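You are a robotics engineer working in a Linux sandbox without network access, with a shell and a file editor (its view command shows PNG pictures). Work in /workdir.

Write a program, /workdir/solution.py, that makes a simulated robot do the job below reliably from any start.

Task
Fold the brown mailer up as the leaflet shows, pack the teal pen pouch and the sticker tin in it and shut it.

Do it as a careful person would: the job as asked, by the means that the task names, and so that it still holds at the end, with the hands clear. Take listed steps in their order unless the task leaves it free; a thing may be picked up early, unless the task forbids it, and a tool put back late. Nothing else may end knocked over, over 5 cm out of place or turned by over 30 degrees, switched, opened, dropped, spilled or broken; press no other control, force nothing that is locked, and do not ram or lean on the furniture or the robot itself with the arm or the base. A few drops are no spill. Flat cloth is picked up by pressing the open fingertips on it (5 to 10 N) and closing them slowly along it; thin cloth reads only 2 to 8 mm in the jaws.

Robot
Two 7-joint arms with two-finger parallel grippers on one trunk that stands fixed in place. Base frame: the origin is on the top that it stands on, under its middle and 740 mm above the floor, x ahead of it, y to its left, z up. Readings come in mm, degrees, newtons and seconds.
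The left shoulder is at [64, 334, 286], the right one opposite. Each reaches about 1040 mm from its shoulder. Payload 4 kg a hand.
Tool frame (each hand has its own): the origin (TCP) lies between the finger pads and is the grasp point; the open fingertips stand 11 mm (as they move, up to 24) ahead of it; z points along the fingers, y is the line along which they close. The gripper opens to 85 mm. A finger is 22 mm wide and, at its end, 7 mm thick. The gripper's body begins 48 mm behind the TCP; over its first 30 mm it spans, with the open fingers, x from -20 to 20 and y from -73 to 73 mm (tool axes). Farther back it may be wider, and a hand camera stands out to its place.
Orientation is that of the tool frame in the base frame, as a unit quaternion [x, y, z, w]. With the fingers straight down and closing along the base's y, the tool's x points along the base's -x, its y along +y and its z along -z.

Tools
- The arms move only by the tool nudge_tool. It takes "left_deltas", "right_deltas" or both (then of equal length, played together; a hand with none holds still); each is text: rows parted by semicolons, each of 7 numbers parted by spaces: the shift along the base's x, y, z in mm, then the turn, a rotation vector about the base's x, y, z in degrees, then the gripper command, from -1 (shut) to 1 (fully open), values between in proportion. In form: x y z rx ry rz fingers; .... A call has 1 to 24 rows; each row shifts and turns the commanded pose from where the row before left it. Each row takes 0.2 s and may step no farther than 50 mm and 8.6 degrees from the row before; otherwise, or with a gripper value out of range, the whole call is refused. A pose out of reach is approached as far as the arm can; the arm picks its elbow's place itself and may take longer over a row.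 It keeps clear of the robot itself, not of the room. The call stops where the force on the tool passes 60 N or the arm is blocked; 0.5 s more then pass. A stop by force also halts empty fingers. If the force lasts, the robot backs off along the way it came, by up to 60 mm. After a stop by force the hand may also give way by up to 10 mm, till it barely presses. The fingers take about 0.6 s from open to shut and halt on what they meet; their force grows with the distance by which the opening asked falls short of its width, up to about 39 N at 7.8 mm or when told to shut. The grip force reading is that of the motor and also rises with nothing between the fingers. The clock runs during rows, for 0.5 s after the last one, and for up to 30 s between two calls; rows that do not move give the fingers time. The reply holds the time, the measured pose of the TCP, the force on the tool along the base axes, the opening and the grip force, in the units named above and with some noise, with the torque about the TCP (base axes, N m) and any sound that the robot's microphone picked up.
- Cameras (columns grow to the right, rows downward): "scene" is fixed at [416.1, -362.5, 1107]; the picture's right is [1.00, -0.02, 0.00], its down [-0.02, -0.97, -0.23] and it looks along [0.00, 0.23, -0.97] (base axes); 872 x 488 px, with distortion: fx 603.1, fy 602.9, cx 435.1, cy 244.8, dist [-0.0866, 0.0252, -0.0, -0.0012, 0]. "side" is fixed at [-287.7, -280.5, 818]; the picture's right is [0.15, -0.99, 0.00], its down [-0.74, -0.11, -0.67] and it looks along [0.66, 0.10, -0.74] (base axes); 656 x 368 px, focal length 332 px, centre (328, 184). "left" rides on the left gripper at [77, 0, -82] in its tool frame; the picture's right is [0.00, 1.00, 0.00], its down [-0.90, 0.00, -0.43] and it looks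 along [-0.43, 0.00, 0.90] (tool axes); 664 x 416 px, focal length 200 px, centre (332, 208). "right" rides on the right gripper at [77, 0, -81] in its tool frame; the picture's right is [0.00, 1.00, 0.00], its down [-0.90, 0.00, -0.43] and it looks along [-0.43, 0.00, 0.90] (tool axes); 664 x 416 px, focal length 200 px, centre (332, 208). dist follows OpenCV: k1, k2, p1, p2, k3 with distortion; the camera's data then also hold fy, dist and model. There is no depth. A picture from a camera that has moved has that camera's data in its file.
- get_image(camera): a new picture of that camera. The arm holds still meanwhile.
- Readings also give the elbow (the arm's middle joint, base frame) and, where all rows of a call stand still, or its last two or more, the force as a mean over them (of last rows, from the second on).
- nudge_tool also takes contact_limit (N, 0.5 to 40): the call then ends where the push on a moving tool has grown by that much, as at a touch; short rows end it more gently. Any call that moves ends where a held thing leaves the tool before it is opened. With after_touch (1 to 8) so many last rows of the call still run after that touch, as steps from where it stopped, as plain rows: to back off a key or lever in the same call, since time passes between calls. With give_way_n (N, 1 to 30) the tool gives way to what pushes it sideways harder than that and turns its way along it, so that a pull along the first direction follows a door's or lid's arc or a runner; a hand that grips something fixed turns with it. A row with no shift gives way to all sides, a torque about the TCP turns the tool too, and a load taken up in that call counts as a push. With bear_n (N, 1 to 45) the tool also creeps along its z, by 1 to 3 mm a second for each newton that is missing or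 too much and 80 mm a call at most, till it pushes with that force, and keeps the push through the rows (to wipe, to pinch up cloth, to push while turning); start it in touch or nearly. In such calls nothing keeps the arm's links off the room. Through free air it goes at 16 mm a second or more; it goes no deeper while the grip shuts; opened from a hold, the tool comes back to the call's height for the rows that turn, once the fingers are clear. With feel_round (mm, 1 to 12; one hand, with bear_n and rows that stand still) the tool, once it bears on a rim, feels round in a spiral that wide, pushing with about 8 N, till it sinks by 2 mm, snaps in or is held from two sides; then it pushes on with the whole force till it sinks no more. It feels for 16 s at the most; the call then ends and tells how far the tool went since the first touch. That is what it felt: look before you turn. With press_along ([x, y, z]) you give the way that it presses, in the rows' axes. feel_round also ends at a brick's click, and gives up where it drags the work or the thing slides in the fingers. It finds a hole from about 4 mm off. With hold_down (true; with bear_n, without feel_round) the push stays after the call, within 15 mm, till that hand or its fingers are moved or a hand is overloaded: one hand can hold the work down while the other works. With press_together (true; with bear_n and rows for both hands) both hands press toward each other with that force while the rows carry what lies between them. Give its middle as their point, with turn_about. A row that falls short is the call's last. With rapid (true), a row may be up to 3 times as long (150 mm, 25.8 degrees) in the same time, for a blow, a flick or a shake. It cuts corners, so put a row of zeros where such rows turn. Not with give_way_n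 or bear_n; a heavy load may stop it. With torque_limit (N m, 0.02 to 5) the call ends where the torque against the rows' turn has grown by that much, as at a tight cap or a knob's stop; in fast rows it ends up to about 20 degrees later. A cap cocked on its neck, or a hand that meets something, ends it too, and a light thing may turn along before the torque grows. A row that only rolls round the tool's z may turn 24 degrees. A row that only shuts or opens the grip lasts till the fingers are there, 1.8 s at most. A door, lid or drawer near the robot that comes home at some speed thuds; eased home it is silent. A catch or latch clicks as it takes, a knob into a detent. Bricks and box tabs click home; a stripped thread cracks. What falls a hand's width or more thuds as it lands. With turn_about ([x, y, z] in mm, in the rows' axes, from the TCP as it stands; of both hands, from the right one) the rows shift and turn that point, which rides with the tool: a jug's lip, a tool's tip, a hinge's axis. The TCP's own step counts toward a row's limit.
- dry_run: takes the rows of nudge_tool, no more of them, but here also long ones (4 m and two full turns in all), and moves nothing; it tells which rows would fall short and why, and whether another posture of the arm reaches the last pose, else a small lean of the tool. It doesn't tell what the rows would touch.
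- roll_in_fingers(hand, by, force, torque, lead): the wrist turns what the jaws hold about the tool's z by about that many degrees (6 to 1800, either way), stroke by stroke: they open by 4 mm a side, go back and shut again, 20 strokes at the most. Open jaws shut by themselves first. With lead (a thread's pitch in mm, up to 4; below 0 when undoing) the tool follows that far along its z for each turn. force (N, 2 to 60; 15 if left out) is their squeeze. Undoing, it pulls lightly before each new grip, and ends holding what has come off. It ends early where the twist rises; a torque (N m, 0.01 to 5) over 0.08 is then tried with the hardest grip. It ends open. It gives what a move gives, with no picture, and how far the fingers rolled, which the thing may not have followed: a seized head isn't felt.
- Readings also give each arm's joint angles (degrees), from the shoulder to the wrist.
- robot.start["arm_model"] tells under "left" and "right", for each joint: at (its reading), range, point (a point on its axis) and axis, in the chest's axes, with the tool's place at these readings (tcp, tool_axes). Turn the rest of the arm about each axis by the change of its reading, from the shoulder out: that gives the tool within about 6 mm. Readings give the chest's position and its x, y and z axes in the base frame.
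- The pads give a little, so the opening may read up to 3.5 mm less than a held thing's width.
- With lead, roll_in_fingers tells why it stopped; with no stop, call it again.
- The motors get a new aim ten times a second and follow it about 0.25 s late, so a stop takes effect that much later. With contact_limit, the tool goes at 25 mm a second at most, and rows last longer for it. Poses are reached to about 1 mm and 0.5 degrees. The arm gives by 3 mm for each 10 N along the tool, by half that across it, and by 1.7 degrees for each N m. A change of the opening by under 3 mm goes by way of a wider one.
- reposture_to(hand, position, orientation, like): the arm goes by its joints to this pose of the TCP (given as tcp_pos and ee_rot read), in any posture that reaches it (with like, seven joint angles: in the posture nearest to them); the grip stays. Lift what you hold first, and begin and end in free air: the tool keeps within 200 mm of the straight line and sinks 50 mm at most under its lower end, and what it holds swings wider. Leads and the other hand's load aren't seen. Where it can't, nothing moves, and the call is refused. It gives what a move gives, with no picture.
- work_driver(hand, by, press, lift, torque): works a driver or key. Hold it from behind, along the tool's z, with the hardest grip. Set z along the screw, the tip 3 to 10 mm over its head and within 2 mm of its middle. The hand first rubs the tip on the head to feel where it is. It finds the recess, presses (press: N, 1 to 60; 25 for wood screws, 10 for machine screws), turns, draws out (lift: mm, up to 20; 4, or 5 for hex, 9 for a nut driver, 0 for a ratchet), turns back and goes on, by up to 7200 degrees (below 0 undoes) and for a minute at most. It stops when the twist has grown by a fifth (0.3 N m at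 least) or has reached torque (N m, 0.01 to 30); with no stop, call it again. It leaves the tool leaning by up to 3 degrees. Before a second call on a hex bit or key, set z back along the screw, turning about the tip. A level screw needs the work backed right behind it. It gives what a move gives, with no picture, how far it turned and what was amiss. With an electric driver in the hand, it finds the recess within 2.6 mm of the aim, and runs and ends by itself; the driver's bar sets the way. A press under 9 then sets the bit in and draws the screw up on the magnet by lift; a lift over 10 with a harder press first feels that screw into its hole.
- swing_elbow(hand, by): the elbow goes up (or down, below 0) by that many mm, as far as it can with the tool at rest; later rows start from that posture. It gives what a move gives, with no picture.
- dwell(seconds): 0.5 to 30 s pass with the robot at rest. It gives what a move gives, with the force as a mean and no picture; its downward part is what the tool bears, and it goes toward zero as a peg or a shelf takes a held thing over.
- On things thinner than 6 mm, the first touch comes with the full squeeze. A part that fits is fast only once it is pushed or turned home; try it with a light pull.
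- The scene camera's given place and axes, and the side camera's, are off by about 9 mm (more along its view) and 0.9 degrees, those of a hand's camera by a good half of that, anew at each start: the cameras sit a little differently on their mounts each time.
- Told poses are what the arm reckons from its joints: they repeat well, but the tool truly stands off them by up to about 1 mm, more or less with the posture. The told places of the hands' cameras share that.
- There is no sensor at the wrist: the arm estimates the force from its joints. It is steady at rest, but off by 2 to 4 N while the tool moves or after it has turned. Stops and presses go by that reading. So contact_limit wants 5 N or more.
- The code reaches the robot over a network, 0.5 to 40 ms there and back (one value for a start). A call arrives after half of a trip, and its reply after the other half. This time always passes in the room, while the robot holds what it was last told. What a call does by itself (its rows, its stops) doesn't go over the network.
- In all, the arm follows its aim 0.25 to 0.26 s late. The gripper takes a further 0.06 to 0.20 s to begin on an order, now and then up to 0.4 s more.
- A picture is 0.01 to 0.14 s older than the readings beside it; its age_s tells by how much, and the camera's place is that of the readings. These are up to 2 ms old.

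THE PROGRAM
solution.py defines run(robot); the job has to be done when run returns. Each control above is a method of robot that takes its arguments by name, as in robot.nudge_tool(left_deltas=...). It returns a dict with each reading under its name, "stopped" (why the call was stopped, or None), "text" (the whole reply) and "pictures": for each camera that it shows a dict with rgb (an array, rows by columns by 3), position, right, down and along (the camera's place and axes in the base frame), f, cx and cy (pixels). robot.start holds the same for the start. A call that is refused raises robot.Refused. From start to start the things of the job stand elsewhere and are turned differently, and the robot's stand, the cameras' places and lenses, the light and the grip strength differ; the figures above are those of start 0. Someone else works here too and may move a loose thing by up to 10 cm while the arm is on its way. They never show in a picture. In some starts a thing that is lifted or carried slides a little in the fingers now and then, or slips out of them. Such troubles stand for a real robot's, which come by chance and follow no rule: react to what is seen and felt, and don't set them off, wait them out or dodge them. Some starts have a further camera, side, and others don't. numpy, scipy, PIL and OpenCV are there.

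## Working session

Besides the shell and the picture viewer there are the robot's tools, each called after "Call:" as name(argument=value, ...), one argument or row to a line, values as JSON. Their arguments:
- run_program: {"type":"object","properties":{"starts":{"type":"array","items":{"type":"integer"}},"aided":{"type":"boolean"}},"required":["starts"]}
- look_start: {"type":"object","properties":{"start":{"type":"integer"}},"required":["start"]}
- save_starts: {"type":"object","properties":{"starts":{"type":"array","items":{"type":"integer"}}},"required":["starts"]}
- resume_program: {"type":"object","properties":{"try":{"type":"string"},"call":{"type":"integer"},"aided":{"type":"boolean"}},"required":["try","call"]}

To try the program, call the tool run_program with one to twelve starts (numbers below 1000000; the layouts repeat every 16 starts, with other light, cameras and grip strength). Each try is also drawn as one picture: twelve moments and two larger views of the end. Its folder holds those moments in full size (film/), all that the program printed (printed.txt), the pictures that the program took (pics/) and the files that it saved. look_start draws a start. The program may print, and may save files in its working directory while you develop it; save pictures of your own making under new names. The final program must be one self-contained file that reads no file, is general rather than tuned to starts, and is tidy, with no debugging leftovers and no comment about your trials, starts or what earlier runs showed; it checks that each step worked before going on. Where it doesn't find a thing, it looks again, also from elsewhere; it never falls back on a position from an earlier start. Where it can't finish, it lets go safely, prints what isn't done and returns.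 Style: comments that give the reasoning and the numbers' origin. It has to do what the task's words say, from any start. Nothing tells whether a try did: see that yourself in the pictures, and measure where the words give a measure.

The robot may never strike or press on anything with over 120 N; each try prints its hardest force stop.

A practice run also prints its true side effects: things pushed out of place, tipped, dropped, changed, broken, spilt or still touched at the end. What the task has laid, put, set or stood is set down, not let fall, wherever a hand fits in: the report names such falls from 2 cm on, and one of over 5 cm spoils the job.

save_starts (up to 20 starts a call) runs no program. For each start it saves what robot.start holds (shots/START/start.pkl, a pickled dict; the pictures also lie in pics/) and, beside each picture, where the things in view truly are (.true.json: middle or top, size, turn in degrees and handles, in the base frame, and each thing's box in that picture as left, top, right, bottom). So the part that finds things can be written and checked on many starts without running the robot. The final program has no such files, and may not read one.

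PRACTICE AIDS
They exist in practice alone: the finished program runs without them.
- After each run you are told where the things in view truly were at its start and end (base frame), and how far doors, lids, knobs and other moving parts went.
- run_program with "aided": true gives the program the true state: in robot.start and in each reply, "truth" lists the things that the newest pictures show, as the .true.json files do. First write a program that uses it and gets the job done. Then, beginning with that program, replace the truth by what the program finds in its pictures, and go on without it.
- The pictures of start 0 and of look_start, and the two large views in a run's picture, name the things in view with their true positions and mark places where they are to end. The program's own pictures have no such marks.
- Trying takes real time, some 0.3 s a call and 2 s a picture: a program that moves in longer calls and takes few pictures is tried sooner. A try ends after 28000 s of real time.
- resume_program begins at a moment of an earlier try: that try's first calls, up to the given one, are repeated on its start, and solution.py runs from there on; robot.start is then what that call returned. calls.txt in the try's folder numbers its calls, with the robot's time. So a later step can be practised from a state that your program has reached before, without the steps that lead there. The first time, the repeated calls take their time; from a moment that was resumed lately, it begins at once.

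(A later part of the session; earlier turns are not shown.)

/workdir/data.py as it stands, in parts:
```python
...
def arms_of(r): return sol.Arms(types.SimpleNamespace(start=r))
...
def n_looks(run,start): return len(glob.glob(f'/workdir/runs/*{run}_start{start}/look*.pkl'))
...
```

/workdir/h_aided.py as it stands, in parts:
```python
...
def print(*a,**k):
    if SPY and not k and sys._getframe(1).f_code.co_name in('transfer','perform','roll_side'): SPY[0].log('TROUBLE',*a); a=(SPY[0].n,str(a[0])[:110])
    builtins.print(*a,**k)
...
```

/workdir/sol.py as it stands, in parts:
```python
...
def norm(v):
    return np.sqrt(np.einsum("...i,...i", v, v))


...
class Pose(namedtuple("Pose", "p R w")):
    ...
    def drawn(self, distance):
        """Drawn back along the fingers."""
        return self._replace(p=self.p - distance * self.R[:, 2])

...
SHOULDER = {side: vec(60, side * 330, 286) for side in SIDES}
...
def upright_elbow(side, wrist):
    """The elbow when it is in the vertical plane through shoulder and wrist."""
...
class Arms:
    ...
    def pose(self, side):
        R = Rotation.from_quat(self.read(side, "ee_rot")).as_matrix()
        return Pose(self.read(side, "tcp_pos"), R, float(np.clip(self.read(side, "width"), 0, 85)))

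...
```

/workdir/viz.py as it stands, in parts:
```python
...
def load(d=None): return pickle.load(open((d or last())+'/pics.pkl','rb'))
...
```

Call:
run_program(
  starts=[222,212,318,317,319,309,306,305,310,313],
  aided=true,
)

```text
start 222: the program ran to its end; ended at 768 s after 447 calls; force stops 0; side effects: none; picture: runs/054_start222/film.png
truly, at the start (base frame, mm): brown mailer middle [138.0, 160.0, 2.0], turned 129.0 degrees; teal pen pouch middle [72.0, 545.0, 11.0], turned 164.0 degrees; brown mailer inside top [135.0, 157.0, 3.0], turned 129.0 degrees; sticker tin middle [37.0, -133.0, 9.0], turned -142.0 degrees; mailer leaflet middle [454.0, 195.0, 133.0], turned -73.0 degrees; brown mailer left front ear middle [281.0, 122.0, 2.0], turned to -0.0 degrees (shut 90.0, open 0.0); brown mailer left inner wall middle [264.0, 6.0, 2.0], turned to 0.0 degrees (shut 90.0, open 0.0); brown mailer left wall top middle [242.0, 32.0, 2.0], turned to 0.0 degrees (shut 90.0, open 0.0); brown mailer left outer wall middle [220.0, 59.0, 2.0], turned to -0.0 degrees (shut 90.0, open 0.0); brown mailer front wall middle [206.0, 215.0, 2.0], turned to 0.0 degrees (shut 90.0, open 0.0); brown mailer left back ear middle [147.0, 12.0, 2.0], turned to 0.0 degrees (shut 90.0, open 0.0); brown mailer back wall middle [70.0, 104.0, 2.0], turned to -0.0 degrees (shut 90.0, open 0.0)
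truly, at the end (base frame, mm): brown mailer middle [304.0, -160.0, 2.0], turned 88.0 degrees; teal pen pouch middle [311.0, -162.0, 14.0], turned 180.0 degrees; brown mailer inside top [300.0, -160.0, 3.0], turned 88.0 degrees; sticker tin middle [313.0, -162.0, 34.0], turned 148.0 degrees; brown mailer left wall top middle [301.0, -255.0, 64.0], turned to 92.5 degrees (shut 90.0, open 0.0); brown mailer right wall top middle [307.0, -65.0, 65.0], turned to 90.1 degrees (shut 90.0, open 0.0); brown mailer left lid wing middle [299.0, -248.0, 42.0], turned to 89.0 degrees (shut 90.0, open 0.0); brown mailer right lid wing middle [304.0, -73.0, 42.0], turned to 89.0 degrees (shut 90.0, open 0.0); brown mailer left outer wall middle [301.0, -259.0, 33.0], turned to 89.6 degrees (shut 90.0, open 0.0); brown mailer right outer wall middle [307.0, -62.0, 33.0], turned to 89.5 degrees (shut 90.0, open 0.0); brown mailer left inner wall middle [301.0, -252.0, 33.0], turned to 86.8 degrees (shut 90.0, open 0.0); brown mailer right inner wall middle [307.0, -69.0, 34.0], turned to 89.2 degrees (shut 90.0, open 0.0); brown mailer left back ear middle [269.0, -254.0, 32.0], turned to 89.5 degrees (shut 90.0, open 0.0); brown mailer left front ear middle [333.0, -256.0, 32.0], turned to 89.5 degrees (shut 90.0, open 0.0); brown mailer right front ear middle [339.0, -66.0, 32.0], turned to 89.5 degrees (shut 90.0, open 0.0); brown mailer lid middle [301.0, -160.0, 65.0], turned to 91.3 degrees (shut 90.0, open 0.0)
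truly, parts that move: brown mailer left front ear turns from 90 (shut) to 0 (open) degrees: -0 at the start, -27.9 to 150.1 on the way, 89.5 at the end; brown mailer left inner wall turns from 90 (shut) to 0 (open) degrees: 0 at the start, -0.2 to 108.9 on the way, 86.8 at the end; brown mailer left wall top turns from 90 (shut) to 0 (open) degrees: 0 at the start, -0.1 to 99.2 on the way, 92.5 at the end; brown mailer left outer wall turns from 90 (shut) to 0 (open) degrees: -0 at the start, -0 to 90.4 on the way, 89.6 at the end; brown mailer front wall turns from 90 (shut) to 0 (open) degrees: 0 at the start, 0 to 146.7 on the way, 88.5 at the end; brown mailer left back ear turns from 90 (shut) to 0 (open) degrees: 0 at the start, 0 to 170.5 on the way, 89.5 at the end; brown mailer back wall turns from 90 (shut) to 0 (open) degrees: -0 at the start, -0.3 to 90.8 on the way, 88.3 at the end; brown mailer left lid wing turns from 90 (shut) to 0 (open) degrees: 0 at the start, -0.2 to 95.8 on the way, 89 at the end
DONE 756.4

start 212: the program ran to its end; ended at 760 s after 416 calls; force stops 0; side effects: none; picture: runs/054_start212/film.png
truly, at the start (base frame, mm): brown mailer middle [227.0, -31.0, 2.0], turned 73.0 degrees; teal pen pouch middle [267.0, -419.0, 11.0], turned 74.0 degrees; brown mailer inside top [224.0, -30.0, 3.0], turned 73.0 degrees; sticker tin middle [101.0, 224.0, 9.0], turned -22.0 degrees; brown mailer right front ear middle [345.0, 59.0, 2.0], turned to -0.0 degrees (shut 90.0, open 0.0); brown mailer left front ear middle [275.0, -171.0, 2.0], turned to -0.0 degrees (shut 90.0, open 0.0); brown mailer left inner wall middle [170.0, -222.0, 2.0], turned to 0.0 degrees (shut 90.0, open 0.0); brown mailer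 left wall top middle [180.0, -189.0, 2.0], turned to 0.0 degrees (shut 90.0, open 0.0); brown mailer front wall middle [311.0, -57.0, 2.0], turned to 0.0 degrees (shut 90.0, open 0.0); brown mailer left outer wall middle [190.0, -156.0, 2.0], turned to -0.0 degrees (shut 90.0, open 0.0); brown mailer right inner wall middle [285.0, 159.0, 2.0], turned to 0.0 degrees (shut 90.0, open 0.0); brown mailer right wall top middle [275.0, 127.0, 2.0], turned to 0.0 degrees (shut 90.0, open 0.0); brown mailer right outer wall middle [265.0, 93.0, 2.0], turned to -0.0 degrees (shut 90.0, open 0.0)
truly, at the end (base frame, mm): brown mailer middle [337.0, 162.0, 2.0], turned 79.0 degrees; teal pen pouch middle [342.0, 159.0, 14.0], turned 172.0 degrees; brown mailer inside top [333.0, 163.0, 3.0], turned 79.0 degrees; brown mailer right wall top middle [354.0, 255.0, 65.0], turned to 86.6 degrees (shut 90.0, open 0.0); brown mailer left wall top middle [319.0, 68.0, 65.0], turned to 79.6 degrees (shut 90.0, open 0.0); brown mailer right lid wing middle [345.0, 249.0, 42.0], turned to 89.0 degrees (shut 90.0, open 0.0); brown mailer left lid wing middle [313.0, 77.0, 42.0], turned to 89.0 degrees (shut 90.0, open 0.0); brown mailer right outer wall middle [355.0, 259.0, 33.0], turned to 89.5 degrees (shut 90.0, open 0.0); brown mailer left outer wall middle [318.0, 65.0, 33.0], turned to 89.6 degrees (shut 90.0, open 0.0); brown mailer left inner wall middle [320.0, 72.0, 35.0], turned to 99.7 degrees (shut 90.0, open 0.0); brown mailer right inner wall middle [354.0, 252.0, 34.0], turned to 92.7 degrees (shut 90.0, open 0.0); brown mailer right front ear middle [389.0, 249.0, 34.0], turned to 89.4 degrees (shut 90.0, open 0.0); brown mailer left front ear middle [353.0, 62.0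, 34.0], turned to 89.5 degrees (shut 90.0, open 0.0); brown mailer right back ear middle [320.0, 262.0, 34.0], turned to 89.4 degrees (shut 90.0, open 0.0); brown mailer left back ear middle [285.0, 75.0, 34.0], turned to 89.5 degrees (shut 90.0, open 0.0); brown mailer lid middle [329.0, 163.0, 65.0], turned to 95.5 degrees (shut 90.0, open 0.0)
truly, parts that move: brown mailer right front ear turns from 90 (shut) to 0 (open) degrees: -0 at the start, -31 to 149.2 on the way, 89.4 at the end; brown mailer left front ear turns from 90 (shut) to 0 (open) degrees: -0 at the start, -31 to 151.2 on the way, 89.5 at the end; brown mailer left inner wall turns from 90 (shut) to 0 (open) degrees: 0 at the start, 0 to 108.6 on the way, 99.7 at the end; brown mailer left wall top turns from 90 (shut) to 0 (open) degrees: 0 at the start, -0.4 to 82.6 on the way, 79.6 at the end; brown mailer front wall turns from 90 (shut) to 0 (open) degrees: 0 at the start, 0 to 147.7 on the way, 83.8 at the end; brown mailer left outer wall turns from 90 (shut) to 0 (open) degrees: -0 at the start, -0 to 90.4 on the way, 89.6 at the end; brown mailer right inner wall turns from 90 (shut) to 0 (open) degrees: 0 at the start, 0 to 110.1 on the way, 92.7 at the end; brown mailer right wall top turns from 90 (shut) to 0 (open) degrees: 0 at the start, 0 to 88.4 on the way, 86.6 at the end
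DONE 759.8

start 318: the program ran to its end; ended at 325 s after 166 calls; force stops 0; side effects: none; picture: runs/054_start318/film.png
truly, at the start (base frame, mm): brown mailer middle [138.0, 160.0, 2.0], turned 129.0 degrees; teal pen pouch middle [72.0, 545.0, 11.0], turned 164.0 degrees; brown mailer inside top [135.0, 157.0, 3.0], turned 129.0 degrees; sticker tin middle [37.0, -133.0, 9.0], turned -142.0 degrees; mailer leaflet middle [454.0, 195.0, 133.0], turned -73.0 degrees; brown mailer left front ear middle [281.0, 122.0, 2.0], turned to -0.0 degrees (shut 90.0, open 0.0); brown mailer left inner wall middle [264.0, 6.0, 2.0], turned to 0.0 degrees (shut 90.0, open 0.0); brown mailer left wall top middle [242.0, 32.0, 2.0], turned to 0.0 degrees (shut 90.0, open 0.0); brown mailer left outer wall middle [220.0, 59.0, 2.0], turned to -0.0 degrees (shut 90.0, open 0.0); brown mailer front wall middle [206.0, 215.0, 2.0], turned to 0.0 degrees (shut 90.0, open 0.0); brown mailer left back ear middle [147.0, 12.0, 2.0], turned to 0.0 degrees (shut 90.0, open 0.0); brown mailer back wall middle [70.0, 104.0, 2.0], turned to -0.0 degrees (shut 90.0, open 0.0); brown mailer left lid wing middle [72.0, -36.0, 2.0], turned to 0.0 degrees (shut 90.0, open 0.0)
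truly, at the end (base frame, mm): brown mailer middle [345.0, -77.0, 2.0], turned 102.0 degrees; teal pen pouch middle [72.0, 545.0, 11.0], turned 164.0 degrees; brown mailer inside top [341.0, -78.0, 3.0], turned 102.0 degrees; sticker tin middle [534.0, -118.0, 9.0], turned 49.0 degrees; mailer leaflet middle [454.0, 195.0, 133.0], turned -73.0 degrees; brown mailer left front ear middle [433.0, -180.0, 31.0], turned to -12.9 degrees (shut 90.0, open 0.0); brown mailer left inner wall middle [387.0, -271.0, 2.0], turned to -0.0 degrees (shut 90.0, open 0.0); brown mailer left wall top middle [380.0, -238.0, 2.0], turned to -0.0 degrees (shut 90.0, open 0.0); brown mailer left outer wall middle [373.0, -204.0, 2.0], turned to 0.0 degrees (shut 90.0, open 0.0); brown mailer left back ear middle [286.0, -212.0, 2.0], turned to 0.3 degrees (shut 90.0, open 0.0); brown mailer front wall middle [402.0, -64.0, 33.0], turned to 87.4 degrees (shut 90.0, open 0.0); brown mailer right front ear middle [382.0, 53.0, 31.0], turned to -12.9 degrees (shut 90.0, open 0.0); brown mailer right inner wall middle [303.0, 118.0, 2.0], turned to 0.0 degrees (shut 90.0, open 0.0); brown mailer left lid wing middle [198.0, -221.0, 2.0], turned to 0.1 degrees (shut 90.0, open 0.0); brown mailer right wall top middle [310.0, 84.0, 2.0], turned to 0.0 degrees (shut 90.0, open 0.0)
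truly, parts that move: brown mailer left front ear turns from 90 (shut) to 0 (open) degrees: -0 at the start, -27.9 to -0 on the way, -12.9 at the end; brown mailer left inner wall turns from 90 (shut) to 0 (open) degrees: 0 at the start, 0 to 0.2 on the way, -0 at the end; brown mailer left wall top turns from 90 (shut) to 0 (open) degrees: 0 at the start, -0.2 to 0 on the way, -0 at the end; brown mailer left outer wall turns from 90 (shut) to 0 (open) degrees: -0 at the start, -0 to 0.2 on the way, 0 at the end; brown mailer front wall turns from 90 (shut) to 0 (open) degrees: 0 at the start, 0 to 146.9 on the way, 87.4 at the end; brown mailer left back ear turns from 90 (shut) to 0 (open) degrees: 0 at the start, 0 to 0.3 on the way, 0.3 at the end; brown mailer back wall turns from 90 (shut) to 0 (open) degrees: -0 at the start, -0.2 to 0.1 on the way, -0 at the end; brown mailer left lid wing turns from 90 (shut) to 0 (open) degrees: 0 at the start, 0 to 0.1 on the way, 0.1 at the end
108 fold the left back ear: the box does not look as it should
132 fold the left back ear: the box does not look as it should
156 fold the left back ear: the box does not look as it should
FAIL fold the left back ear 166 SystemError('third try')

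start 317: the program ran to its end; ended at 517 s after 279 calls; force stops 0; side effects: none; picture: runs/054_start317/film.png
truly, at the start (base frame, mm): brown mailer middle [232.0, -146.0, 2.0], turned 102.0 degrees; teal pen pouch middle [177.0, -606.0, 11.0], turned -32.0 degrees; brown mailer inside top [228.0, -147.0, 3.0], turned 102.0 degrees; sticker tin middle [120.0, 110.0, 9.0], turned 75.0 degrees; brown mailer right front ear middle [292.0, -11.0, 2.0], turned to -0.0 degrees (shut 90.0, open 0.0); brown mailer front wall middle [318.0, -128.0, 2.0], turned to 0.0 degrees (shut 90.0, open 0.0); brown mailer right outer wall middle [205.0, -19.0, 2.0], turned to -0.0 degrees (shut 90.0, open 0.0); brown mailer right wall top middle [198.0, 15.0, 2.0], turned to 0.0 degrees (shut 90.0, open 0.0); brown mailer right inner wall middle [190.0, 48.0, 2.0], turned to 0.0 degrees (shut 90.0, open 0.0); brown mailer left front ear middle [342.0, -246.0, 2.0], turned to -0.0 degrees (shut 90.0, open 0.0); brown mailer right back ear middle [122.0, -47.0, 2.0], turned to 0.0 degrees (shut 90.0, open 0.0); brown mailer back wall middle [146.0, -165.0, 2.0], turned to -0.0 degrees (shut 90.0, open 0.0); brown mailer left outer wall middle [259.0, -274.0, 2.0], turned to -0.0 degrees (shut 90.0, open 0.0); brown mailer left wall top middle [266.0, -308.0, 2.0], turned to 0.0 degrees (shut 90.0, open 0.0); brown mailer left back ear middle [172.0, -282.0, 2.0], turned to 0.0 degrees (shut 90.0, open 0.0); brown mailer left inner wall middle [273.0, -341.0, 2.0], turned to 0.0 degrees (shut 90.0, open 0.0)
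truly, at the end (base frame, mm): brown mailer middle [569.0, -118.0, -647.0], turned 5.0 degrees; teal pen pouch middle [177.0, -606.0, 11.0], turned -32.0 degrees; brown mailer inside top [569.0, -123.0, -648.0], turned 5.0 degrees; sticker tin middle [288.0, 301.0, 9.0], turned 132.0 degrees
truly, parts that move: brown mailer right front ear turns from 90 (shut) to 0 (open) degrees: -0 at the start, -27.9 to 149.7 on the way, 88.8 at the end; brown mailer front wall turns from 90 (shut) to 0 (open) degrees: 0 at the start, -0.4 to 146.9 on the way, 63.2 at the end; brown mailer right outer wall turns from 90 (shut) to 0 (open) degrees: -0 at the start, -0 to 90 on the way, 28.4 at the end; brown mailer right wall top turns from 90 (shut) to 0 (open) degrees: 0 at the start, 0 to 98.9 on the way, 43.5 at the end; brown mailer right inner wall turns from 90 (shut) to 0 (open) degrees: 0 at the start, 0 to 37.4 on the way, 13.1 at the end; brown mailer left front ear turns from 90 (shut) to 0 (open) degrees: -0 at the start, -27.9 to 149.7 on the way, 101.2 at the end; brown mailer right back ear turns from 90 (shut) to 0 (open) degrees: 0 at the start, -0.1 to 170.6 on the way, 86.2 at the end; brown mailer back wall turns from 90 (shut) to 0 (open) degrees: -0 at the start, -0.7 to 91.2 on the way, 41.1 at the end
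175 raise the back wall: stopped in row 4 (left hand): the arm was blocked (upper arm on something outside); the c
220 raise the back wall: stopped in row 5 (left hand): the arm was blocked (upper arm on something outside); the c
265 raise the back wall: stopped in row 5 (left hand): the arm was blocked (upper arm on something outside); the c
272 raise the back wall: the box does not look as it should
279 raise the back wall: the box does not look as it should
FAIL raise the back wall 279 Trouble('could not raise the back wall')

start 319: the program ran to its end; ended at 935 s after 586 calls; force stops 0; side effects: none; picture: runs/054_start319/film.png
truly, at the start (base frame, mm): brown mailer middle [253.0, 16.0, 2.0], turned 121.0 degrees; teal pen pouch middle [186.0, -298.0, 11.0], turned 10.0 degrees; brown mailer inside top [250.0, 13.0, 3.0], turned 121.0 degrees; sticker tin middle [270.0, 236.0, 9.0], turned 99.0 degrees; brown mailer front wall middle [328.0, 61.0, 2.0], turned to 0.0 degrees (shut 90.0, open 0.0); brown mailer right front ear middle [265.0, 163.0, 2.0], turned to -0.0 degrees (shut 90.0, open 0.0); brown mailer left front ear middle [389.0, -42.0, 2.0], turned to -0.0 degrees (shut 90.0, open 0.0); brown mailer left inner wall middle [356.0, -155.0, 2.0], turned to 0.0 degrees (shut 90.0, open 0.0); brown mailer left wall top middle [338.0, -126.0, 2.0], turned to 0.0 degrees (shut 90.0, open 0.0); brown mailer left outer wall middle [320.0, -96.0, 2.0], turned to -0.0 degrees (shut 90.0, open 0.0); brown mailer right outer wall middle [186.0, 127.0, 2.0], turned to -0.0 degrees (shut 90.0, open 0.0); brown mailer right wall top middle [168.0, 157.0, 2.0], turned to 0.0 degrees (shut 90.0, open 0.0); brown mailer left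 back ear middle [241.0, -132.0, 2.0], turned to 0.0 degrees (shut 90.0, open 0.0); brown mailer right inner wall middle [150.0, 186.0, 2.0], turned to 0.0 degrees (shut 90.0, open 0.0); brown mailer back wall middle [178.0, -30.0, 2.0], turned to -0.0 degrees (shut 90.0, open 0.0); brown mailer right back ear middle [117.0, 73.0, 2.0], turned to 0.0 degrees (shut 90.0, open 0.0)
truly, at the end (base frame, mm): brown mailer middle [322.0, -143.0, 2.0], turned 103.0 degrees; teal pen pouch middle [324.0, -144.0, 14.0], turned 11.0 degrees; brown mailer inside top [318.0, -144.0, 3.0], turned 103.0 degrees; sticker tin middle [326.0, -143.0, 34.0], turned 151.0 degrees; brown mailer left wall top middle [343.0, -236.0, 64.0], turned to 91.1 degrees (shut 90.0, open 0.0); brown mailer right wall top middle [301.0, -50.0, 65.0], turned to 89.9 degrees (shut 90.0, open 0.0); brown mailer left lid wing middle [334.0, -230.0, 42.0], turned to 88.9 degrees (shut 90.0, open 0.0); brown mailer right lid wing middle [296.0, -59.0, 42.0], turned to 88.9 degrees (shut 90.0, open 0.0); brown mailer left outer wall middle [343.0, -239.0, 33.0], turned to 89.5 degrees (shut 90.0, open 0.0); brown mailer right outer wall middle [300.0, -47.0, 33.0], turned to 89.5 degrees (shut 90.0, open 0.0); brown mailer left inner wall middle [342.0, -232.0, 33.0], turned to 88.2 degrees (shut 90.0, open 0.0); brown mailer left front ear middle [376.0, -228.0, 34.0], turned to 89.4 degrees (shut 90.0, open 0.0); brown mailer right inner wall middle [302.0, -54.0, 34.0], turned to 89.5 degrees (shut 90.0, open 0.0); brown mailer right front ear middle [335.0, -42.0, 34.0], turned to 89.4 degrees (shut 90.0, open 0.0); brown mailer left back ear middle [309.0, -243.0, 34.0], turned to 89.4 degrees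 (shut 90.0, open 0.0); brown mailer right back ear middle [267.0, -58.0, 34.0], turned to 89.4 degrees (shut 90.0, open 0.0)
truly, parts that move: brown mailer front wall turns from 90 (shut) to 0 (open) degrees: 0 at the start, 0 to 149.9 on the way, 84.3 at the end; brown mailer right front ear turns from 90 (shut) to 0 (open) degrees: -0 at the start, -40.6 to 151.4 on the way, 89.4 at the end; brown mailer left front ear turns from 90 (shut) to 0 (open) degrees: -0 at the start, -40.6 to 148.3 on the way, 89.4 at the end; brown mailer left inner wall turns from 90 (shut) to 0 (open) degrees: 0 at the start, -0.7 to 109.8 on the way, 88.2 at the end; brown mailer left wall top turns from 90 (shut) to 0 (open) degrees: 0 at the start, -0.8 to 94.3 on the way, 91.1 at the end; brown mailer left outer wall turns from 90 (shut) to 0 (open) degrees: -0 at the start, -0 to 90.2 on the way, 89.5 at the end; brown mailer right outer wall turns from 90 (shut) to 0 (open) degrees: -0 at the start, -0 to 90.4 on the way, 89.5 at the end; brown mailer right wall top turns from 90 (shut) to 0 (open) degrees: 0 at the start, 0 to 98.3 on the way, 89.9 at the end
295 pen pouch: the box does not look as it should
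318 pen pouch: the box does not look as it should
341 pen pouch: the box does not look as it should
364 pen pouch: the box does not look as it should
387 pen pouch: the box does not look as it should
410 pen pouch: the box does not look as it should
433 pen pouch: the box does not look as it should
456 pen pouch: the box does not look as it should
DONE 933.8

start 309: the program ran to its end; ended at 667 s after 413 calls; force stops 0; side effects: none; picture: runs/054_start309/film.png
truly, at the start (base frame, mm): brown mailer middle [215.0, 11.0, 2.0], turned 65.0 degrees; teal pen pouch middle [196.0, -263.0, 11.0], turned 156.0 degrees; brown mailer inside top [211.0, 13.0, 3.0], turned 65.0 degrees; sticker tin middle [214.0, 285.0, 9.0], turned -171.0 degrees; brown mailer right inner wall middle [299.0, 192.0, 2.0], turned to 0.0 degrees (shut 90.0, open 0.0); brown mailer right front ear middle [344.0, 83.0, 2.0], turned to -0.0 degrees (shut 90.0, open 0.0); brown mailer right wall top middle [284.0, 161.0, 2.0], turned to 0.0 degrees (shut 90.0, open 0.0); brown mailer right outer wall middle [270.0, 129.0, 2.0], turned to -0.0 degrees (shut 90.0, open 0.0); brown mailer front wall middle [294.0, -26.0, 2.0], turned to 0.0 degrees (shut 90.0, open 0.0); brown mailer right back ear middle [187.0, 157.0, 2.0], turned to 0.0 degrees (shut 90.0, open 0.0); brown mailer left front ear middle [242.0, -134.0, 2.0], turned to -0.0 degrees (shut 90.0, open 0.0); brown mailer left outer wall middle [160.0, -107.0, 2.0], turned to -0.0 degrees (shut 90.0, open 0.0); brown mailer left wall top middle [145.0, -138.0, 2.0], turned to 0.0 degrees (shut 90.0, open 0.0)
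truly, at the end (base frame, mm): brown mailer middle [323.0, -139.0, 2.0], turned 102.0 degrees; teal pen pouch middle [325.0, -146.0, 14.0], turned -169.0 degrees; brown mailer inside top [320.0, -139.0, 3.0], turned 102.0 degrees; sticker tin middle [327.0, -136.0, 34.0], turned -127.0 degrees; brown mailer left wall top middle [343.0, -232.0, 64.0], turned to 91.1 degrees (shut 90.0, open 0.0); brown mailer right wall top middle [303.0, -45.0, 65.0], turned to 90.2 degrees (shut 90.0, open 0.0); brown mailer left lid wing middle [335.0, -226.0, 42.0], turned to 88.9 degrees (shut 90.0, open 0.0); brown mailer right lid wing middle [298.0, -55.0, 42.0], turned to 88.9 degrees (shut 90.0, open 0.0); brown mailer left outer wall middle [344.0, -235.0, 33.0], turned to 89.5 degrees (shut 90.0, open 0.0); brown mailer right outer wall middle [303.0, -42.0, 33.0], turned to 89.5 degrees (shut 90.0, open 0.0); brown mailer left inner wall middle [343.0, -228.0, 33.0], turned to 88.3 degrees (shut 90.0, open 0.0); brown mailer right inner wall middle [304.0, -49.0, 34.0], turned to 89.2 degrees (shut 90.0, open 0.0); brown mailer right front ear middle [337.0, -38.0, 34.0], turned to 89.4 degrees (shut 90.0, open 0.0); brown mailer left front ear middle [377.0, -224.0, 34.0], turned to 89.4 degrees (shut 90.0, open 0.0); brown mailer left back ear middle [310.0, -239.0, 34.0], turned to 89.4 degrees (shut 90.0, open 0.0); brown mailer right back ear middle [270.0, -53.0, 34.0], turned to 89.4 degrees (shut 90.0, open 0.0)
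truly, parts that move: brown mailer right inner wall turns from 90 (shut) to 0 (open) degrees: 0 at the start, 0 to 102.9 on the way, 89.2 at the end; brown mailer right front ear turns from 90 (shut) to 0 (open) degrees: -0 at the start, -43.8 to 149.6 on the way, 89.4 at the end; brown mailer right wall top turns from 90 (shut) to 0 (open) degrees: 0 at the start, 0 to 99.2 on the way, 90.2 at the end; brown mailer right outer wall turns from 90 (shut) to 0 (open) degrees: -0 at the start, -0 to 90.4 on the way, 89.5 at the end; brown mailer front wall turns from 90 (shut) to 0 (open) degrees: 0 at the start, 0 to 150.7 on the way, 84.3 at the end; brown mailer right back ear turns from 90 (shut) to 0 (open) degrees: 0 at the start, 0 to 170.4 on the way, 89.4 at the end; brown mailer left front ear turns from 90 (shut) to 0 (open) degrees: -0 at the start, -43.8 to 149.1 on the way, 89.4 at the end; brown mailer left outer wall turns from 90 (shut) to 0 (open) degrees: -0 at the start, -0 to 90.1 on the way, 89.5 at the end
307 sticker tin: it slipped out of the fingers
DONE 666.4

start 306: the program ran to its end; ended at 689 s after 402 calls; force stops 0; side effects: none; picture: runs/054_start306/film.png
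truly, at the start (base frame, mm): brown mailer middle [248.0, 216.0, 2.0], turned 168.0 degrees; teal pen pouch middle [652.0, 155.0, 11.0], turned -116.0 degrees; brown mailer inside top [247.0, 213.0, 3.0], turned 168.0 degrees; sticker tin middle [17.0, 133.0, 9.0], turned 137.0 degrees; brown mailer left back ear middle [347.0, 106.0, 2.0], turned to 0.0 degrees (shut 90.0, open 0.0); brown mailer left lid wing middle [318.0, 22.0, 2.0], turned to 0.0 degrees (shut 90.0, open 0.0); mailer leaflet middle [304.0, -178.0, 133.0], turned -180.0 degrees; brown mailer left wall top middle [409.0, 181.0, 2.0], turned to 0.0 degrees (shut 90.0, open 0.0); brown mailer left outer wall middle [375.0, 188.0, 2.0], turned to -0.0 degrees (shut 90.0, open 0.0); brown mailer left inner wall middle [442.0, 174.0, 2.0], turned to 0.0 degrees (shut 90.0, open 0.0); brown mailer left front ear middle [384.0, 275.0, 2.0], turned to -0.0 degrees (shut 90.0, open 0.0); brown mailer back wall middle [229.0, 130.0, 2.0], turned to -0.0 degrees (shut 90.0, open 0.0); brown mailer lid middle [210.0, 46.0, 2.0], turned to -0.0 degrees (shut 90.0, open 0.0); brown mailer front wall middle [267.0, 302.0, 2.0], turned to 0.0 degrees (shut 90.0, open 0.0); brown mailer tuck flap middle [193.0, -35.0, 2.0], turned to -0.0 degrees (shut 90.0, open 0.0); brown mailer right front ear middle [150.0, 327.0, 2.0], turned to -0.0 degrees (shut 90.0, open 0.0)
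truly, at the end (base frame, mm): brown mailer middle [338.0, 161.0, 2.0], turned 79.0 degrees; teal pen pouch middle [343.0, 156.0, 14.0], turned -12.0 degrees; brown mailer inside top [334.0, 162.0, 3.0], turned 79.0 degrees; sticker tin middle [342.0, 158.0, 34.0], turned 5.0 degrees; brown mailer right wall top middle [356.0, 254.0, 64.0], turned to 93.0 degrees (shut 90.0, open 0.0); brown mailer left wall top middle [319.0, 67.0, 64.0], turned to 91.4 degrees (shut 90.0, open 0.0); brown mailer right lid wing middle [351.0, 247.0, 42.0], turned to 88.9 degrees (shut 90.0, open 0.0); brown mailer left lid wing middle [316.0, 76.0, 42.0], turned to 89.0 degrees (shut 90.0, open 0.0); brown mailer right outer wall middle [357.0, 257.0, 33.0], turned to 89.6 degrees (shut 90.0, open 0.0); brown mailer left outer wall middle [318.0, 64.0, 33.0], turned to 89.5 degrees (shut 90.0, open 0.0); brown mailer right inner wall middle [356.0, 250.0, 33.0], turned to 86.4 degrees (shut 90.0, open 0.0); brown mailer left inner wall middle [320.0, 71.0, 33.0], turned to 88.0 degrees (shut 90.0, open 0.0); brown mailer right back ear middle [324.0, 261.0, 33.0], turned to 89.5 degrees (shut 90.0, open 0.0); brown mailer left back ear middle [287.0, 74.0, 33.0], turned to 89.5 degrees (shut 90.0, open 0.0); brown mailer right front ear middle [388.0, 248.0, 32.0], turned to 89.5 degrees (shut 90.0, open 0.0); brown mailer left front ear middle [350.0, 61.0, 32.0], turned to 89.5 degrees (shut 90.0, open 0.0)
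truly, parts that move: brown mailer left back ear turns from 90 (shut) to 0 (open) degrees: 0 at the start, 0 to 169.2 on the way, 89.5 at the end; brown mailer left lid wing turns from 90 (shut) to 0 (open) degrees: 0 at the start, 0 to 95 on the way, 89 at the end; brown mailer left wall top turns from 90 (shut) to 0 (open) degrees: 0 at the start, 0 to 95.4 on the way, 91.4 at the end; brown mailer left outer wall turns from 90 (shut) to 0 (open) degrees: -0 at the start, -0 to 90.5 on the way, 89.5 at the end; brown mailer left inner wall turns from 90 (shut) to 0 (open) degrees: 0 at the start, 0 to 109.9 on the way, 88 at the end; brown mailer left front ear turns from 90 (shut) to 0 (open) degrees: -0 at the start, -36.5 to 150.7 on the way, 89.5 at the end; brown mailer back wall turns from 90 (shut) to 0 (open) degrees: -0 at the start, -0 to 90.2 on the way, 87.2 at the end; brown mailer lid turns from 90 (shut) to 0 (open) degrees: -0 at the start, -1.5 to 92.4 on the way, 92.4 at the end
DONE 681.7

start 305: the program ran to its end; ended at 396 s after 225 calls; force stops 0; side effects: none; picture: runs/054_start305/film.png
truly, at the start (base frame, mm): brown mailer middle [252.0, -183.0, 2.0], turned 125.0 degrees; teal pen pouch middle [182.0, -568.0, 11.0], turned -44.0 degrees; brown mailer inside top [249.0, -186.0, 3.0], turned 125.0 degrees; sticker tin middle [260.0, 86.0, 9.0], turned 59.0 degrees; brown mailer front wall middle [324.0, -133.0, 2.0], turned to 0.0 degrees (shut 90.0, open 0.0); brown mailer right front ear middle [255.0, -36.0, 2.0], turned to -0.0 degrees (shut 90.0, open 0.0); brown mailer left front ear middle [392.0, -233.0, 2.0], turned to -0.0 degrees (shut 90.0, open 0.0); brown mailer right outer wall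 middle [178.0, -77.0, 2.0], turned to -0.0 degrees (shut 90.0, open 0.0); brown mailer right wall top middle [158.0, -48.0, 2.0], turned to 0.0 degrees (shut 90.0, open 0.0); brown mailer right inner wall middle [139.0, -20.0, 2.0], turned to 0.0 degrees (shut 90.0, open 0.0); brown mailer left outer wall middle [326.0, -290.0, 2.0], turned to -0.0 degrees (shut 90.0, open 0.0); brown mailer back wall middle [180.0, -234.0, 2.0], turned to -0.0 degrees (shut 90.0, open 0.0); brown mailer left wall top middle [346.0, -319.0, 2.0], turned to -0.0 degrees (shut 90.0, open 0.0); brown mailer right back ear middle [113.0, -134.0, 2.0], turned to 0.0 degrees (shut 90.0, open 0.0); brown mailer left inner wall middle [366.0, -347.0, 2.0], turned to -0.0 degrees (shut 90.0, open 0.0); brown mailer left back ear middle [249.0, -331.0, 2.0], turned to 0.0 degrees (shut 90.0, open 0.0)
truly, at the end (base frame, mm): brown mailer middle [351.0, -69.0, 2.0], turned 84.0 degrees; teal pen pouch middle [182.0, -568.0, 11.0], turned -44.0 degrees; brown mailer inside top [347.0, -68.0, 3.0], turned 84.0 degrees; sticker tin middle [285.0, 262.0, 9.0], turned -43.0 degrees; brown mailer front wall middle [409.0, -75.0, 33.0], turned to 87.5 degrees (shut 90.0, open 0.0); brown mailer left front ear middle [374.0, -167.0, 33.0], turned to 89.8 degrees (shut 90.0, open 0.0); brown mailer right front ear middle [394.0, 22.0, 33.0], turned to 89.2 degrees (shut 90.0, open 0.0); brown mailer left back ear middle [281.0, -158.0, 40.0], turned to 86.0 degrees (shut 90.0, open 0.0); brown mailer right inner wall middle [365.0, 61.0, 82.0], turned to 18.9 degrees (shut 90.0, open 0.0); brown mailer back wall middle [273.0, -60.0, 24.0], turned to 44.2 degrees (shut 90.0, open 0.0); brown mailer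 left outer wall middle [338.0, -198.0, 2.0], turned to 0.1 degrees (shut 90.0, open 0.0); brown mailer right outer wall middle [364.0, 51.0, 24.0], turned to 45.4 degrees (shut 90.0, open 0.0); brown mailer right back ear middle [301.0, 34.0, 40.0], turned to 85.7 degrees (shut 90.0, open 0.0); brown mailer right wall top middle [367.0, 73.0, 50.0], turned to 48.4 degrees (shut 90.0, open 0.0); brown mailer left wall top middle [334.0, -233.0, 2.0], turned to -0.0 degrees (shut 90.0, open 0.0); brown mailer lid middle [211.0, -54.0, 84.0], turned to 0.2 degrees (shut 90.0, open 0.0)
truly, parts that move: brown mailer front wall turns from 90 (shut) to 0 (open) degrees: 0 at the start, 0 to 146.9 on the way, 87.5 at the end; brown mailer right front ear turns from 90 (shut) to 0 (open) degrees: -0 at the start, -27.9 to 149.4 on the way, 89.2 at the end; brown mailer left front ear turns from 90 (shut) to 0 (open) degrees: -0 at the start, -27.9 to 150.5 on the way, 89.8 at the end; brown mailer right outer wall turns from 90 (shut) to 0 (open) degrees: -0 at the start, -0 to 88.6 on the way, 45.4 at the end; brown mailer right wall top turns from 90 (shut) to 0 (open) degrees: 0 at the start, -0.3 to 97.8 on the way, 48.4 at the end; brown mailer right inner wall turns from 90 (shut) to 0 (open) degrees: 0 at the start, 0 to 41.7 on the way, 18.9 at the end; brown mailer left outer wall turns from 90 (shut) to 0 (open) degrees: -0 at the start, -0 to 0.2 on the way, 0.1 at the end; brown mailer back wall turns from 90 (shut) to 0 (open) degrees: -0 at the start, -0 to 90.8 on the way, 44.2 at the end
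14 sticker tin: it does not sit well in the fingers
205 raise the back wall: stopped in row 4 (left hand): the arm was blocked (upper arm on something outside); the c
207 raise the back wall: stopped in row 2 (left hand): the arm was blocked; the commanded pose is now the measured
209 raise the back wall: stopped in row 2 (left hand): the arm was blocked (upper arm on something outside); the c
211 raise the back wall: stopped in row 2 (left hand): the arm was blocked (upper arm on something outside); the c
225 raise the back wall: the box does not look as it should
FAIL raise the back wall 225 Trouble('could not raise the back wall')

start 310: the program ran to its end; ended at 731 s after 446 calls; force stops 0; side effects: none; picture: runs/054_start310/film.png
truly, at the start (base frame, mm): brown mailer middle [241.0, 21.0, 2.0], turned 95.0 degrees; teal pen pouch middle [196.0, -338.0, 11.0], turned -106.0 degrees; brown mailer inside top [237.0, 21.0, 3.0], turned 95.0 degrees; sticker tin middle [80.0, 234.0, 9.0], turned -87.0 degrees; brown mailer right front ear middle [316.0, 149.0, 2.0], turned to -0.0 degrees (shut 90.0, open 0.0); brown mailer left front ear middle [338.0, -90.0, 2.0], turned to -0.0 degrees (shut 90.0, open 0.0); brown mailer left inner wall middle [259.0, -177.0, 2.0], turned to 0.0 degrees (shut 90.0, open 0.0); brown mailer left wall top middle [256.0, -143.0, 2.0], turned to 0.0 degrees (shut 90.0, open 0.0); brown mailer front wall middle [328.0, 30.0, 2.0], turned to -0.0 degrees (shut 90.0, open 0.0); brown mailer right inner wall middle [222.0, 220.0, 2.0], turned to 0.0 degrees (shut 90.0, open 0.0); brown mailer right wall top middle [225.0, 186.0, 2.0], turned to 0.0 degrees (shut 90.0, open 0.0); brown mailer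 left outer wall middle [253.0, -108.0, 2.0], turned to -0.0 degrees (shut 90.0, open 0.0); brown mailer right outer wall middle [229.0, 151.0, 2.0], turned to -0.0 degrees (shut 90.0, open 0.0); brown mailer left back ear middle [165.0, -106.0, 2.0], turned to 0.0 degrees (shut 90.0, open 0.0); brown mailer right back ear middle [143.0, 133.0, 2.0], turned to 0.0 degrees (shut 90.0, open 0.0)
truly, at the end (base frame, mm): brown mailer middle [277.0, -18.0, 2.0], turned 98.0 degrees; teal pen pouch middle [289.0, -10.0, 14.0], turned 9.0 degrees; brown mailer inside top [274.0, -19.0, 3.0], turned 98.0 degrees; sticker tin middle [288.0, -17.0, 34.0], turned 1.0 degrees; brown mailer right wall top middle [264.0, 76.0, 65.0], turned to 91.0 degrees (shut 90.0, open 0.0); brown mailer left wall top middle [291.0, -113.0, 64.0], turned to 91.4 degrees (shut 90.0, open 0.0); brown mailer right lid wing middle [263.0, 68.0, 42.0], turned to 88.9 degrees (shut 90.0, open 0.0); brown mailer left lid wing middle [288.0, -105.0, 42.0], turned to 88.9 degrees (shut 90.0, open 0.0); brown mailer left outer wall middle [291.0, -116.0, 33.0], turned to 89.6 degrees (shut 90.0, open 0.0); brown mailer right outer wall middle [264.0, 79.0, 33.0], turned to 89.6 degrees (shut 90.0, open 0.0); brown mailer right inner wall middle [265.0, 72.0, 33.0], turned to 88.4 degrees (shut 90.0, open 0.0); brown mailer left inner wall middle [290.0, -109.0, 33.0], turned to 87.9 degrees (shut 90.0, open 0.0); brown mailer right front ear middle [295.0, 80.0, 32.0], turned to 89.5 degrees (shut 90.0, open 0.0); brown mailer left front ear middle [322.0, -108.0, 32.0], turned to 89.5 degrees (shut 90.0, open 0.0); brown mailer left back ear middle [259.0, -117.0, 32.0], turned to 89.5 degrees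 (shut 90.0, open 0.0); brown mailer right back ear middle [232.0, 71.0, 32.0], turned to 89.5 degrees (shut 90.0, open 0.0)
truly, parts that move: brown mailer right front ear turns from 90 (shut) to 0 (open) degrees: -0 at the start, -47.1 to 150.5 on the way, 89.5 at the end; brown mailer left front ear turns from 90 (shut) to 0 (open) degrees: -0 at the start, -47.1 to 149.8 on the way, 89.5 at the end; brown mailer left inner wall turns from 90 (shut) to 0 (open) degrees: 0 at the start, 0 to 109.5 on the way, 87.9 at the end; brown mailer left wall top turns from 90 (shut) to 0 (open) degrees: 0 at the start, 0 to 93.9 on the way, 91.4 at the end; brown mailer front wall turns from 90 (shut) to 0 (open) degrees: -0 at the start, -0 to 151.6 on the way, 89.6 at the end; brown mailer right inner wall turns from 90 (shut) to 0 (open) degrees: 0 at the start, -0.1 to 109.5 on the way, 88.4 at the end; brown mailer right wall top turns from 90 (shut) to 0 (open) degrees: 0 at the start, 0 to 99.3 on the way, 91 at the end; brown mailer left outer wall turns from 90 (shut) to 0 (open) degrees: -0 at the start, -0 to 90.4 on the way, 89.6 at the end
DONE 729.9

start 313: the program ran to its end; ended at 381 s after 214 calls; force stops 0; side effects: order box front is still touched; picture: runs/054_start313/film.png
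truly, at the start (base frame, mm): brown mailer middle [217.0, -244.0, 2.0], turned 80.0 degrees; teal pen pouch middle [206.0, -594.0, 11.0], turned -146.0 degrees; brown mailer inside top [213.0, -244.0, 3.0], turned 80.0 degrees; sticker tin middle [109.0, 46.0, 9.0], turned -131.0 degrees; brown mailer right front ear middle [323.0, -141.0, 2.0], turned to -0.0 degrees (shut 90.0, open 0.0); brown mailer right inner wall middle [252.0, -48.0, 2.0], turned to 0.0 degrees (shut 90.0, open 0.0); brown mailer right wall top middle [246.0, -82.0, 2.0], turned to 0.0 degrees (shut 90.0, open 0.0); brown mailer right outer wall middle [239.0, -116.0, 2.0], turned to -0.0 degrees (shut 90.0, open 0.0); brown mailer front wall middle [303.0, -260.0, 2.0], turned to 0.0 degrees (shut 90.0, open 0.0); brown mailer right back ear middle [152.0, -111.0, 2.0], turned to 0.0 degrees (shut 90.0, open 0.0); brown mailer left inner wall middle [182.0, -440.0, 2.0], turned to 0.0 degrees (shut 90.0, open 0.0); brown mailer back wall middle [130.0, -229.0, 2.0], turned to -0.0 degrees (shut 90.0, open 0.0); brown mailer left wall top middle [188.0, -407.0, 2.0], turned to 0.0 degrees (shut 90.0, open 0.0); brown mailer right lid wing middle [64.0, -105.0, 2.0], turned to 0.0 degrees (shut 90.0, open 0.0); brown mailer left outer wall middle [194.0, -372.0, 2.0], turned to -0.0 degrees (shut 90.0, open 0.0); brown mailer left front ear middle [281.0, -378.0, 2.0], turned to -0.0 degrees (shut 90.0, open 0.0)
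truly, at the end (base frame, mm): brown mailer middle [370.0, -72.0, 33.0], turned 94.0 degrees; teal pen pouch middle [206.0, -594.0, 11.0], turned -146.0 degrees; brown mailer inside top [366.0, -72.0, 32.0], turned 94.0 degrees; sticker tin middle [290.0, 267.0, 9.0], turned 20.0 degrees; brown mailer left front ear middle [389.0, -167.0, 82.0], turned to 87.0 degrees (shut 90.0, open 0.0); brown mailer right inner wall middle [316.0, 60.0, 99.0], turned to 32.2 degrees (shut 90.0, open 0.0); brown mailer right wall top middle [334.0, 70.0, 72.0], turned to 32.7 degrees (shut 90.0, open 0.0); brown mailer left outer wall middle [380.0, -201.0, 34.0], turned to 0.3 degrees (shut 90.0, open 0.0); brown mailer left back ear middle [302.0, -174.0, 29.0], turned to 85.1 degrees (shut 90.0, open 0.0); brown mailer right front ear middle [375.0, 24.0, 81.0], turned to 89.6 degrees (shut 90.0, open 0.0); brown mailer front wall middle [404.0, -69.0, 93.0], turned to 80.7 degrees (shut 90.0, open 0.0); brown mailer right outer wall middle [349.0, 48.0, 51.0], turned to 44.3 degrees (shut 90.0, open 0.0); brown mailer left wall top middle [382.0, -236.0, 34.0], turned to -0.3 degrees (shut 90.0, open 0.0); brown mailer left inner wall middle [385.0, -270.0, 34.0], turned to -0.2 degrees (shut 90.0, open 0.0); brown mailer back wall middle [292.0, -77.0, 4.0], turned to 37.2 degrees (shut 90.0, open 0.0); brown mailer right back ear middle [288.0, 19.0, 28.0], turned to 86.0 degrees (shut 90.0, open 0.0)
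truly, parts that move: brown mailer right front ear turns from 90 (shut) to 0 (open) degrees: -0 at the start, -36.9 to 150.2 on the way, 89.6 at the end; brown mailer right inner wall turns from 90 (shut) to 0 (open) degrees: 0 at the start, 0 to 68.9 on the way, 32.2 at the end; brown mailer right wall top turns from 90 (shut) to 0 (open) degrees: 0 at the start, 0 to 68.8 on the way, 32.7 at the end; brown mailer right outer wall turns from 90 (shut) to 0 (open) degrees: -0 at the start, -0 to 86.1 on the way, 44.3 at the end; brown mailer front wall turns from 90 (shut) to 0 (open) degrees: 0 at the start, -0.1 to 149 on the way, 80.7 at the end; brown mailer right back ear turns from 90 (shut) to 0 (open) degrees: 0 at the start, 0 to 170.4 on the way, 86 at the end; brown mailer left inner wall turns from 90 (shut) to 0 (open) degrees: 0 at the start, -0.2 to 0 on the way, -0.2 at the end; brown mailer back wall turns from 90 (shut) to 0 (open) degrees: -0 at the start, -0 to 92.1 on the way, 37.2 at the end
13 sticker tin: it does not sit well in the fingers
206 raise the back wall: stopped in row 4 (left hand): the arm was blocked (upper arm on something outside); the c
208 raise the back wall: stopped in row 2 (left hand): the arm was blocked; the commanded pose is now the measured
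210 raise the back wall: stopped in row 2 (left hand): the arm was blocked (upper arm on something outside); the c
212 raise the back wall: stopped in row 2 (left hand): the arm was blocked (upper arm on something outside); the c
214 raise the back wall: stopped in row 2 (left hand): the arm was blocked (upper arm on something outside); the c
FAIL raise the back wall 214 Trouble('could not raise the back wall')
```

```bash
cd /workdir; for s in 317 305 313; do grep -A1 -m1 "===== raise" runs/054_start$s/log.txt | tail -1; done;  grep -A1 -m1 "===== raise" runs/052_start217/log.txt | tail -1; W=120 ./lg 054 305 183 206; cat > q.py <<'E'
from data import *
for run,st in (('054',305),):
  for k in range(1,n_looks(run,st)+1):
    L=pickle.load(open(f'runs/{run}_start{st}/look{k:02d}.pkl','rb')); r=L['reply']
    if L['stage'].startswith('raise'):
        a=arms_of(r); w=a.pose(1).drawn(310).p
        print(k,L['n'],r['left_joint angles'],r['left_elbow'],sol.upright_elbow(1,w),w,sol.norm(w-sol.SHOULDER[1]).round())
n,vs,room,*_=pickle.load(open('runs/054_start305/state006.pkl','rb')); print(room['edges'])
E
python3 q.py
```

```text
PLAN -1[344 -19  90] +1 -1 +1 +1 -1 +1[312   0  90] +1
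PLAN -1[348 -60  90] +1 -1[ 312 -140  100] +1 +1 -1 -1 -1
PLAN -1[348 -60  90] +1 -1[ 312 -140  100] +1 +1 -1 -1 -1
PLAN +1[320 -74  99] +1[ 324 -160  100] -1 +1 +1 -1 -1 -1
183 335s raise_back_wall>let_go l*[94 -6 79] F[-3 -6 -0] w27 r[-95 30 22] F[5 -0 15] w3
184 336s perform>raise_back_wall l*[114 -16 111] F[-3 -5 0] w27 r[-95 30 22] F[5 -0 15] w3
185 340s travel>go_to l*[248 -3 100] F[-1 -4 2] w0 r[-95 30 22] F[5 -1 16] w3
LOOK 22 [349 -60  90] moved 2 err [-1.7  0.5 -0.2] back=90(92) be-=90(85)
189 342s lift_flap>sweep l*[248 7 -0] F[-2 -3 0] w0 r[-96 31 22] F[5 -1 17] w3
190 344s lift_flap>sweep l*[240 7 -0] F[10 -4 6] w0 r[-96 31 22] F[4 -1 16] w3
191 346s lift_flap>sweep l*[208 0 53] F[2 -3 2] w0 r[-98 31 22] F[0 -2 16] w3
192 347s bend_side>lift_flap l*[247 -2 75] F[-1 -5 -2] w0 r[-98 31 22] F[0 -2 16] w3
LOOK 23 [351 -62  88] moved 6 err [-1.7  1.5 -0.4] i+=16(18) be-=91(77)
196 349s lift_flap>sweep l*[248 7 -0] F[-1 -4 3] w0 r[-96 31 22] F[1 -2 16] w3
197 351s lift_flap>sweep l*[237 7 -0] F[6 -4 4] w0 r[-96 31 22] F[1 -2 17] w3
198 353s lift_flap>sweep l*[203 1 51] F[2 -2 1] w0 r[-95 31 22] F[2 -2 14] w3
199 358s roll_side>bend_side l*[60 0 44] F[-1 -6 4] w0 r[-94 31 22] F[2 -1 15] w3
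200 360s roll_side>bend_side l*[179 -5 153] F[-3 -3 0] w85 r[-94 31 22] F[3 -2 14] w3
LOOK 24 [354 -62  87] moved 5 err [-1.8  1.5 -0.2] t+=48(49) i+=19(17) be-=92(68)
204 365s roll_side>lock_side l*[189 -5 56] F[-2 -5 1] w46 r[-95 31 22] F[3 -2 14] w3
205 367s roll_side>lock_side l*[151 -7 60] F[-2 -3 2] w46 r[-95 31 22] F[6 -3 0] w3 | stopped: stopped in row 4 (left ha
TROUBLE raise the back wall: stopped in row 4 (left hand): the arm was blocked (upper arm on something outside); the com
206 368s recover>let_go l*[154 -8 64] F[-2 -4 1] w70 r*[-95 31 23] F[5 -3 -1] w27
19 142 [52.1, 52.5, -9.7, 61.4, 14.3, 85.7, 15.6] [268.9, 71.1, 542.9] [243.3  53.5 545.1] [ 402.4 -186.5  419.8] 634.0
20 150 [52.7, 53.6, -10.9, 55.3, 18.5, 89.5, 26.5] [269.0, 64.9, 537.0] [242.1  47.8 539.8] [ 403.6 -202.6  440.6] 652.0
21 155 [57.6, 20.1, 4.8, 115.6, -2.2, 44.7, -51.8] [142.0, 210.0, 681.1] [145.5 212.  681. ] [274.4  34.3 456.5] 403.0
22 188 [37.2, 24.9, 20.7, 116.4, -15.6, 50.8, -96.4] [206.1, 227.1, 667.2] [221.  265.7 669.7] [407.9 190.9 428.7] 401.0
23 195 [29.2, 27.2, 9.9, 117.6, -11.4, 45.1, -101.1] [231.1, 241.0, 659.9] [238.5 257.8 660.4] [407.5 189.4 404.7] 393.0
24 203 [35.2, 24.3, 6.3, 105.5, -8.9, 59.3, -112.4] [205.0, 233.9, 668.9] [209.8 241.  669.2] [417.5 117.5 468.7] 454.0
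25 218 [18.1, 18.1, -22.9, 68.5, 6.6, 94.8, -39.6] [183.9, 295.9, 687.0] [160.  264.2 689.6] [421.6  92.  713.4] 608.0
26 221 [18.1, 18.1, -22.9, 68.5, 6.6, 94.8, -39.6] [183.9, 295.9, 687.0] [160.  264.2 689.6] [421.6  92.  713.4] 608.0
27 225 [34.2, 36.5, -11.6, 95.6, -14.9, 37.4, -115.9] [268.9, 194.1, 624.9] [243.3 165.8 627.6] [418.3   9.1 419.2] 499.0
[(array([1., 0.]), np.float64(392.0), np.False_), (array([0., 1.]), np.float64(456.0), np.True_), (array([-1.,  0.]), np.float64(456.0), np.True_), (array([-0., -1.]), np.float64(832.0), np.False_)]
```

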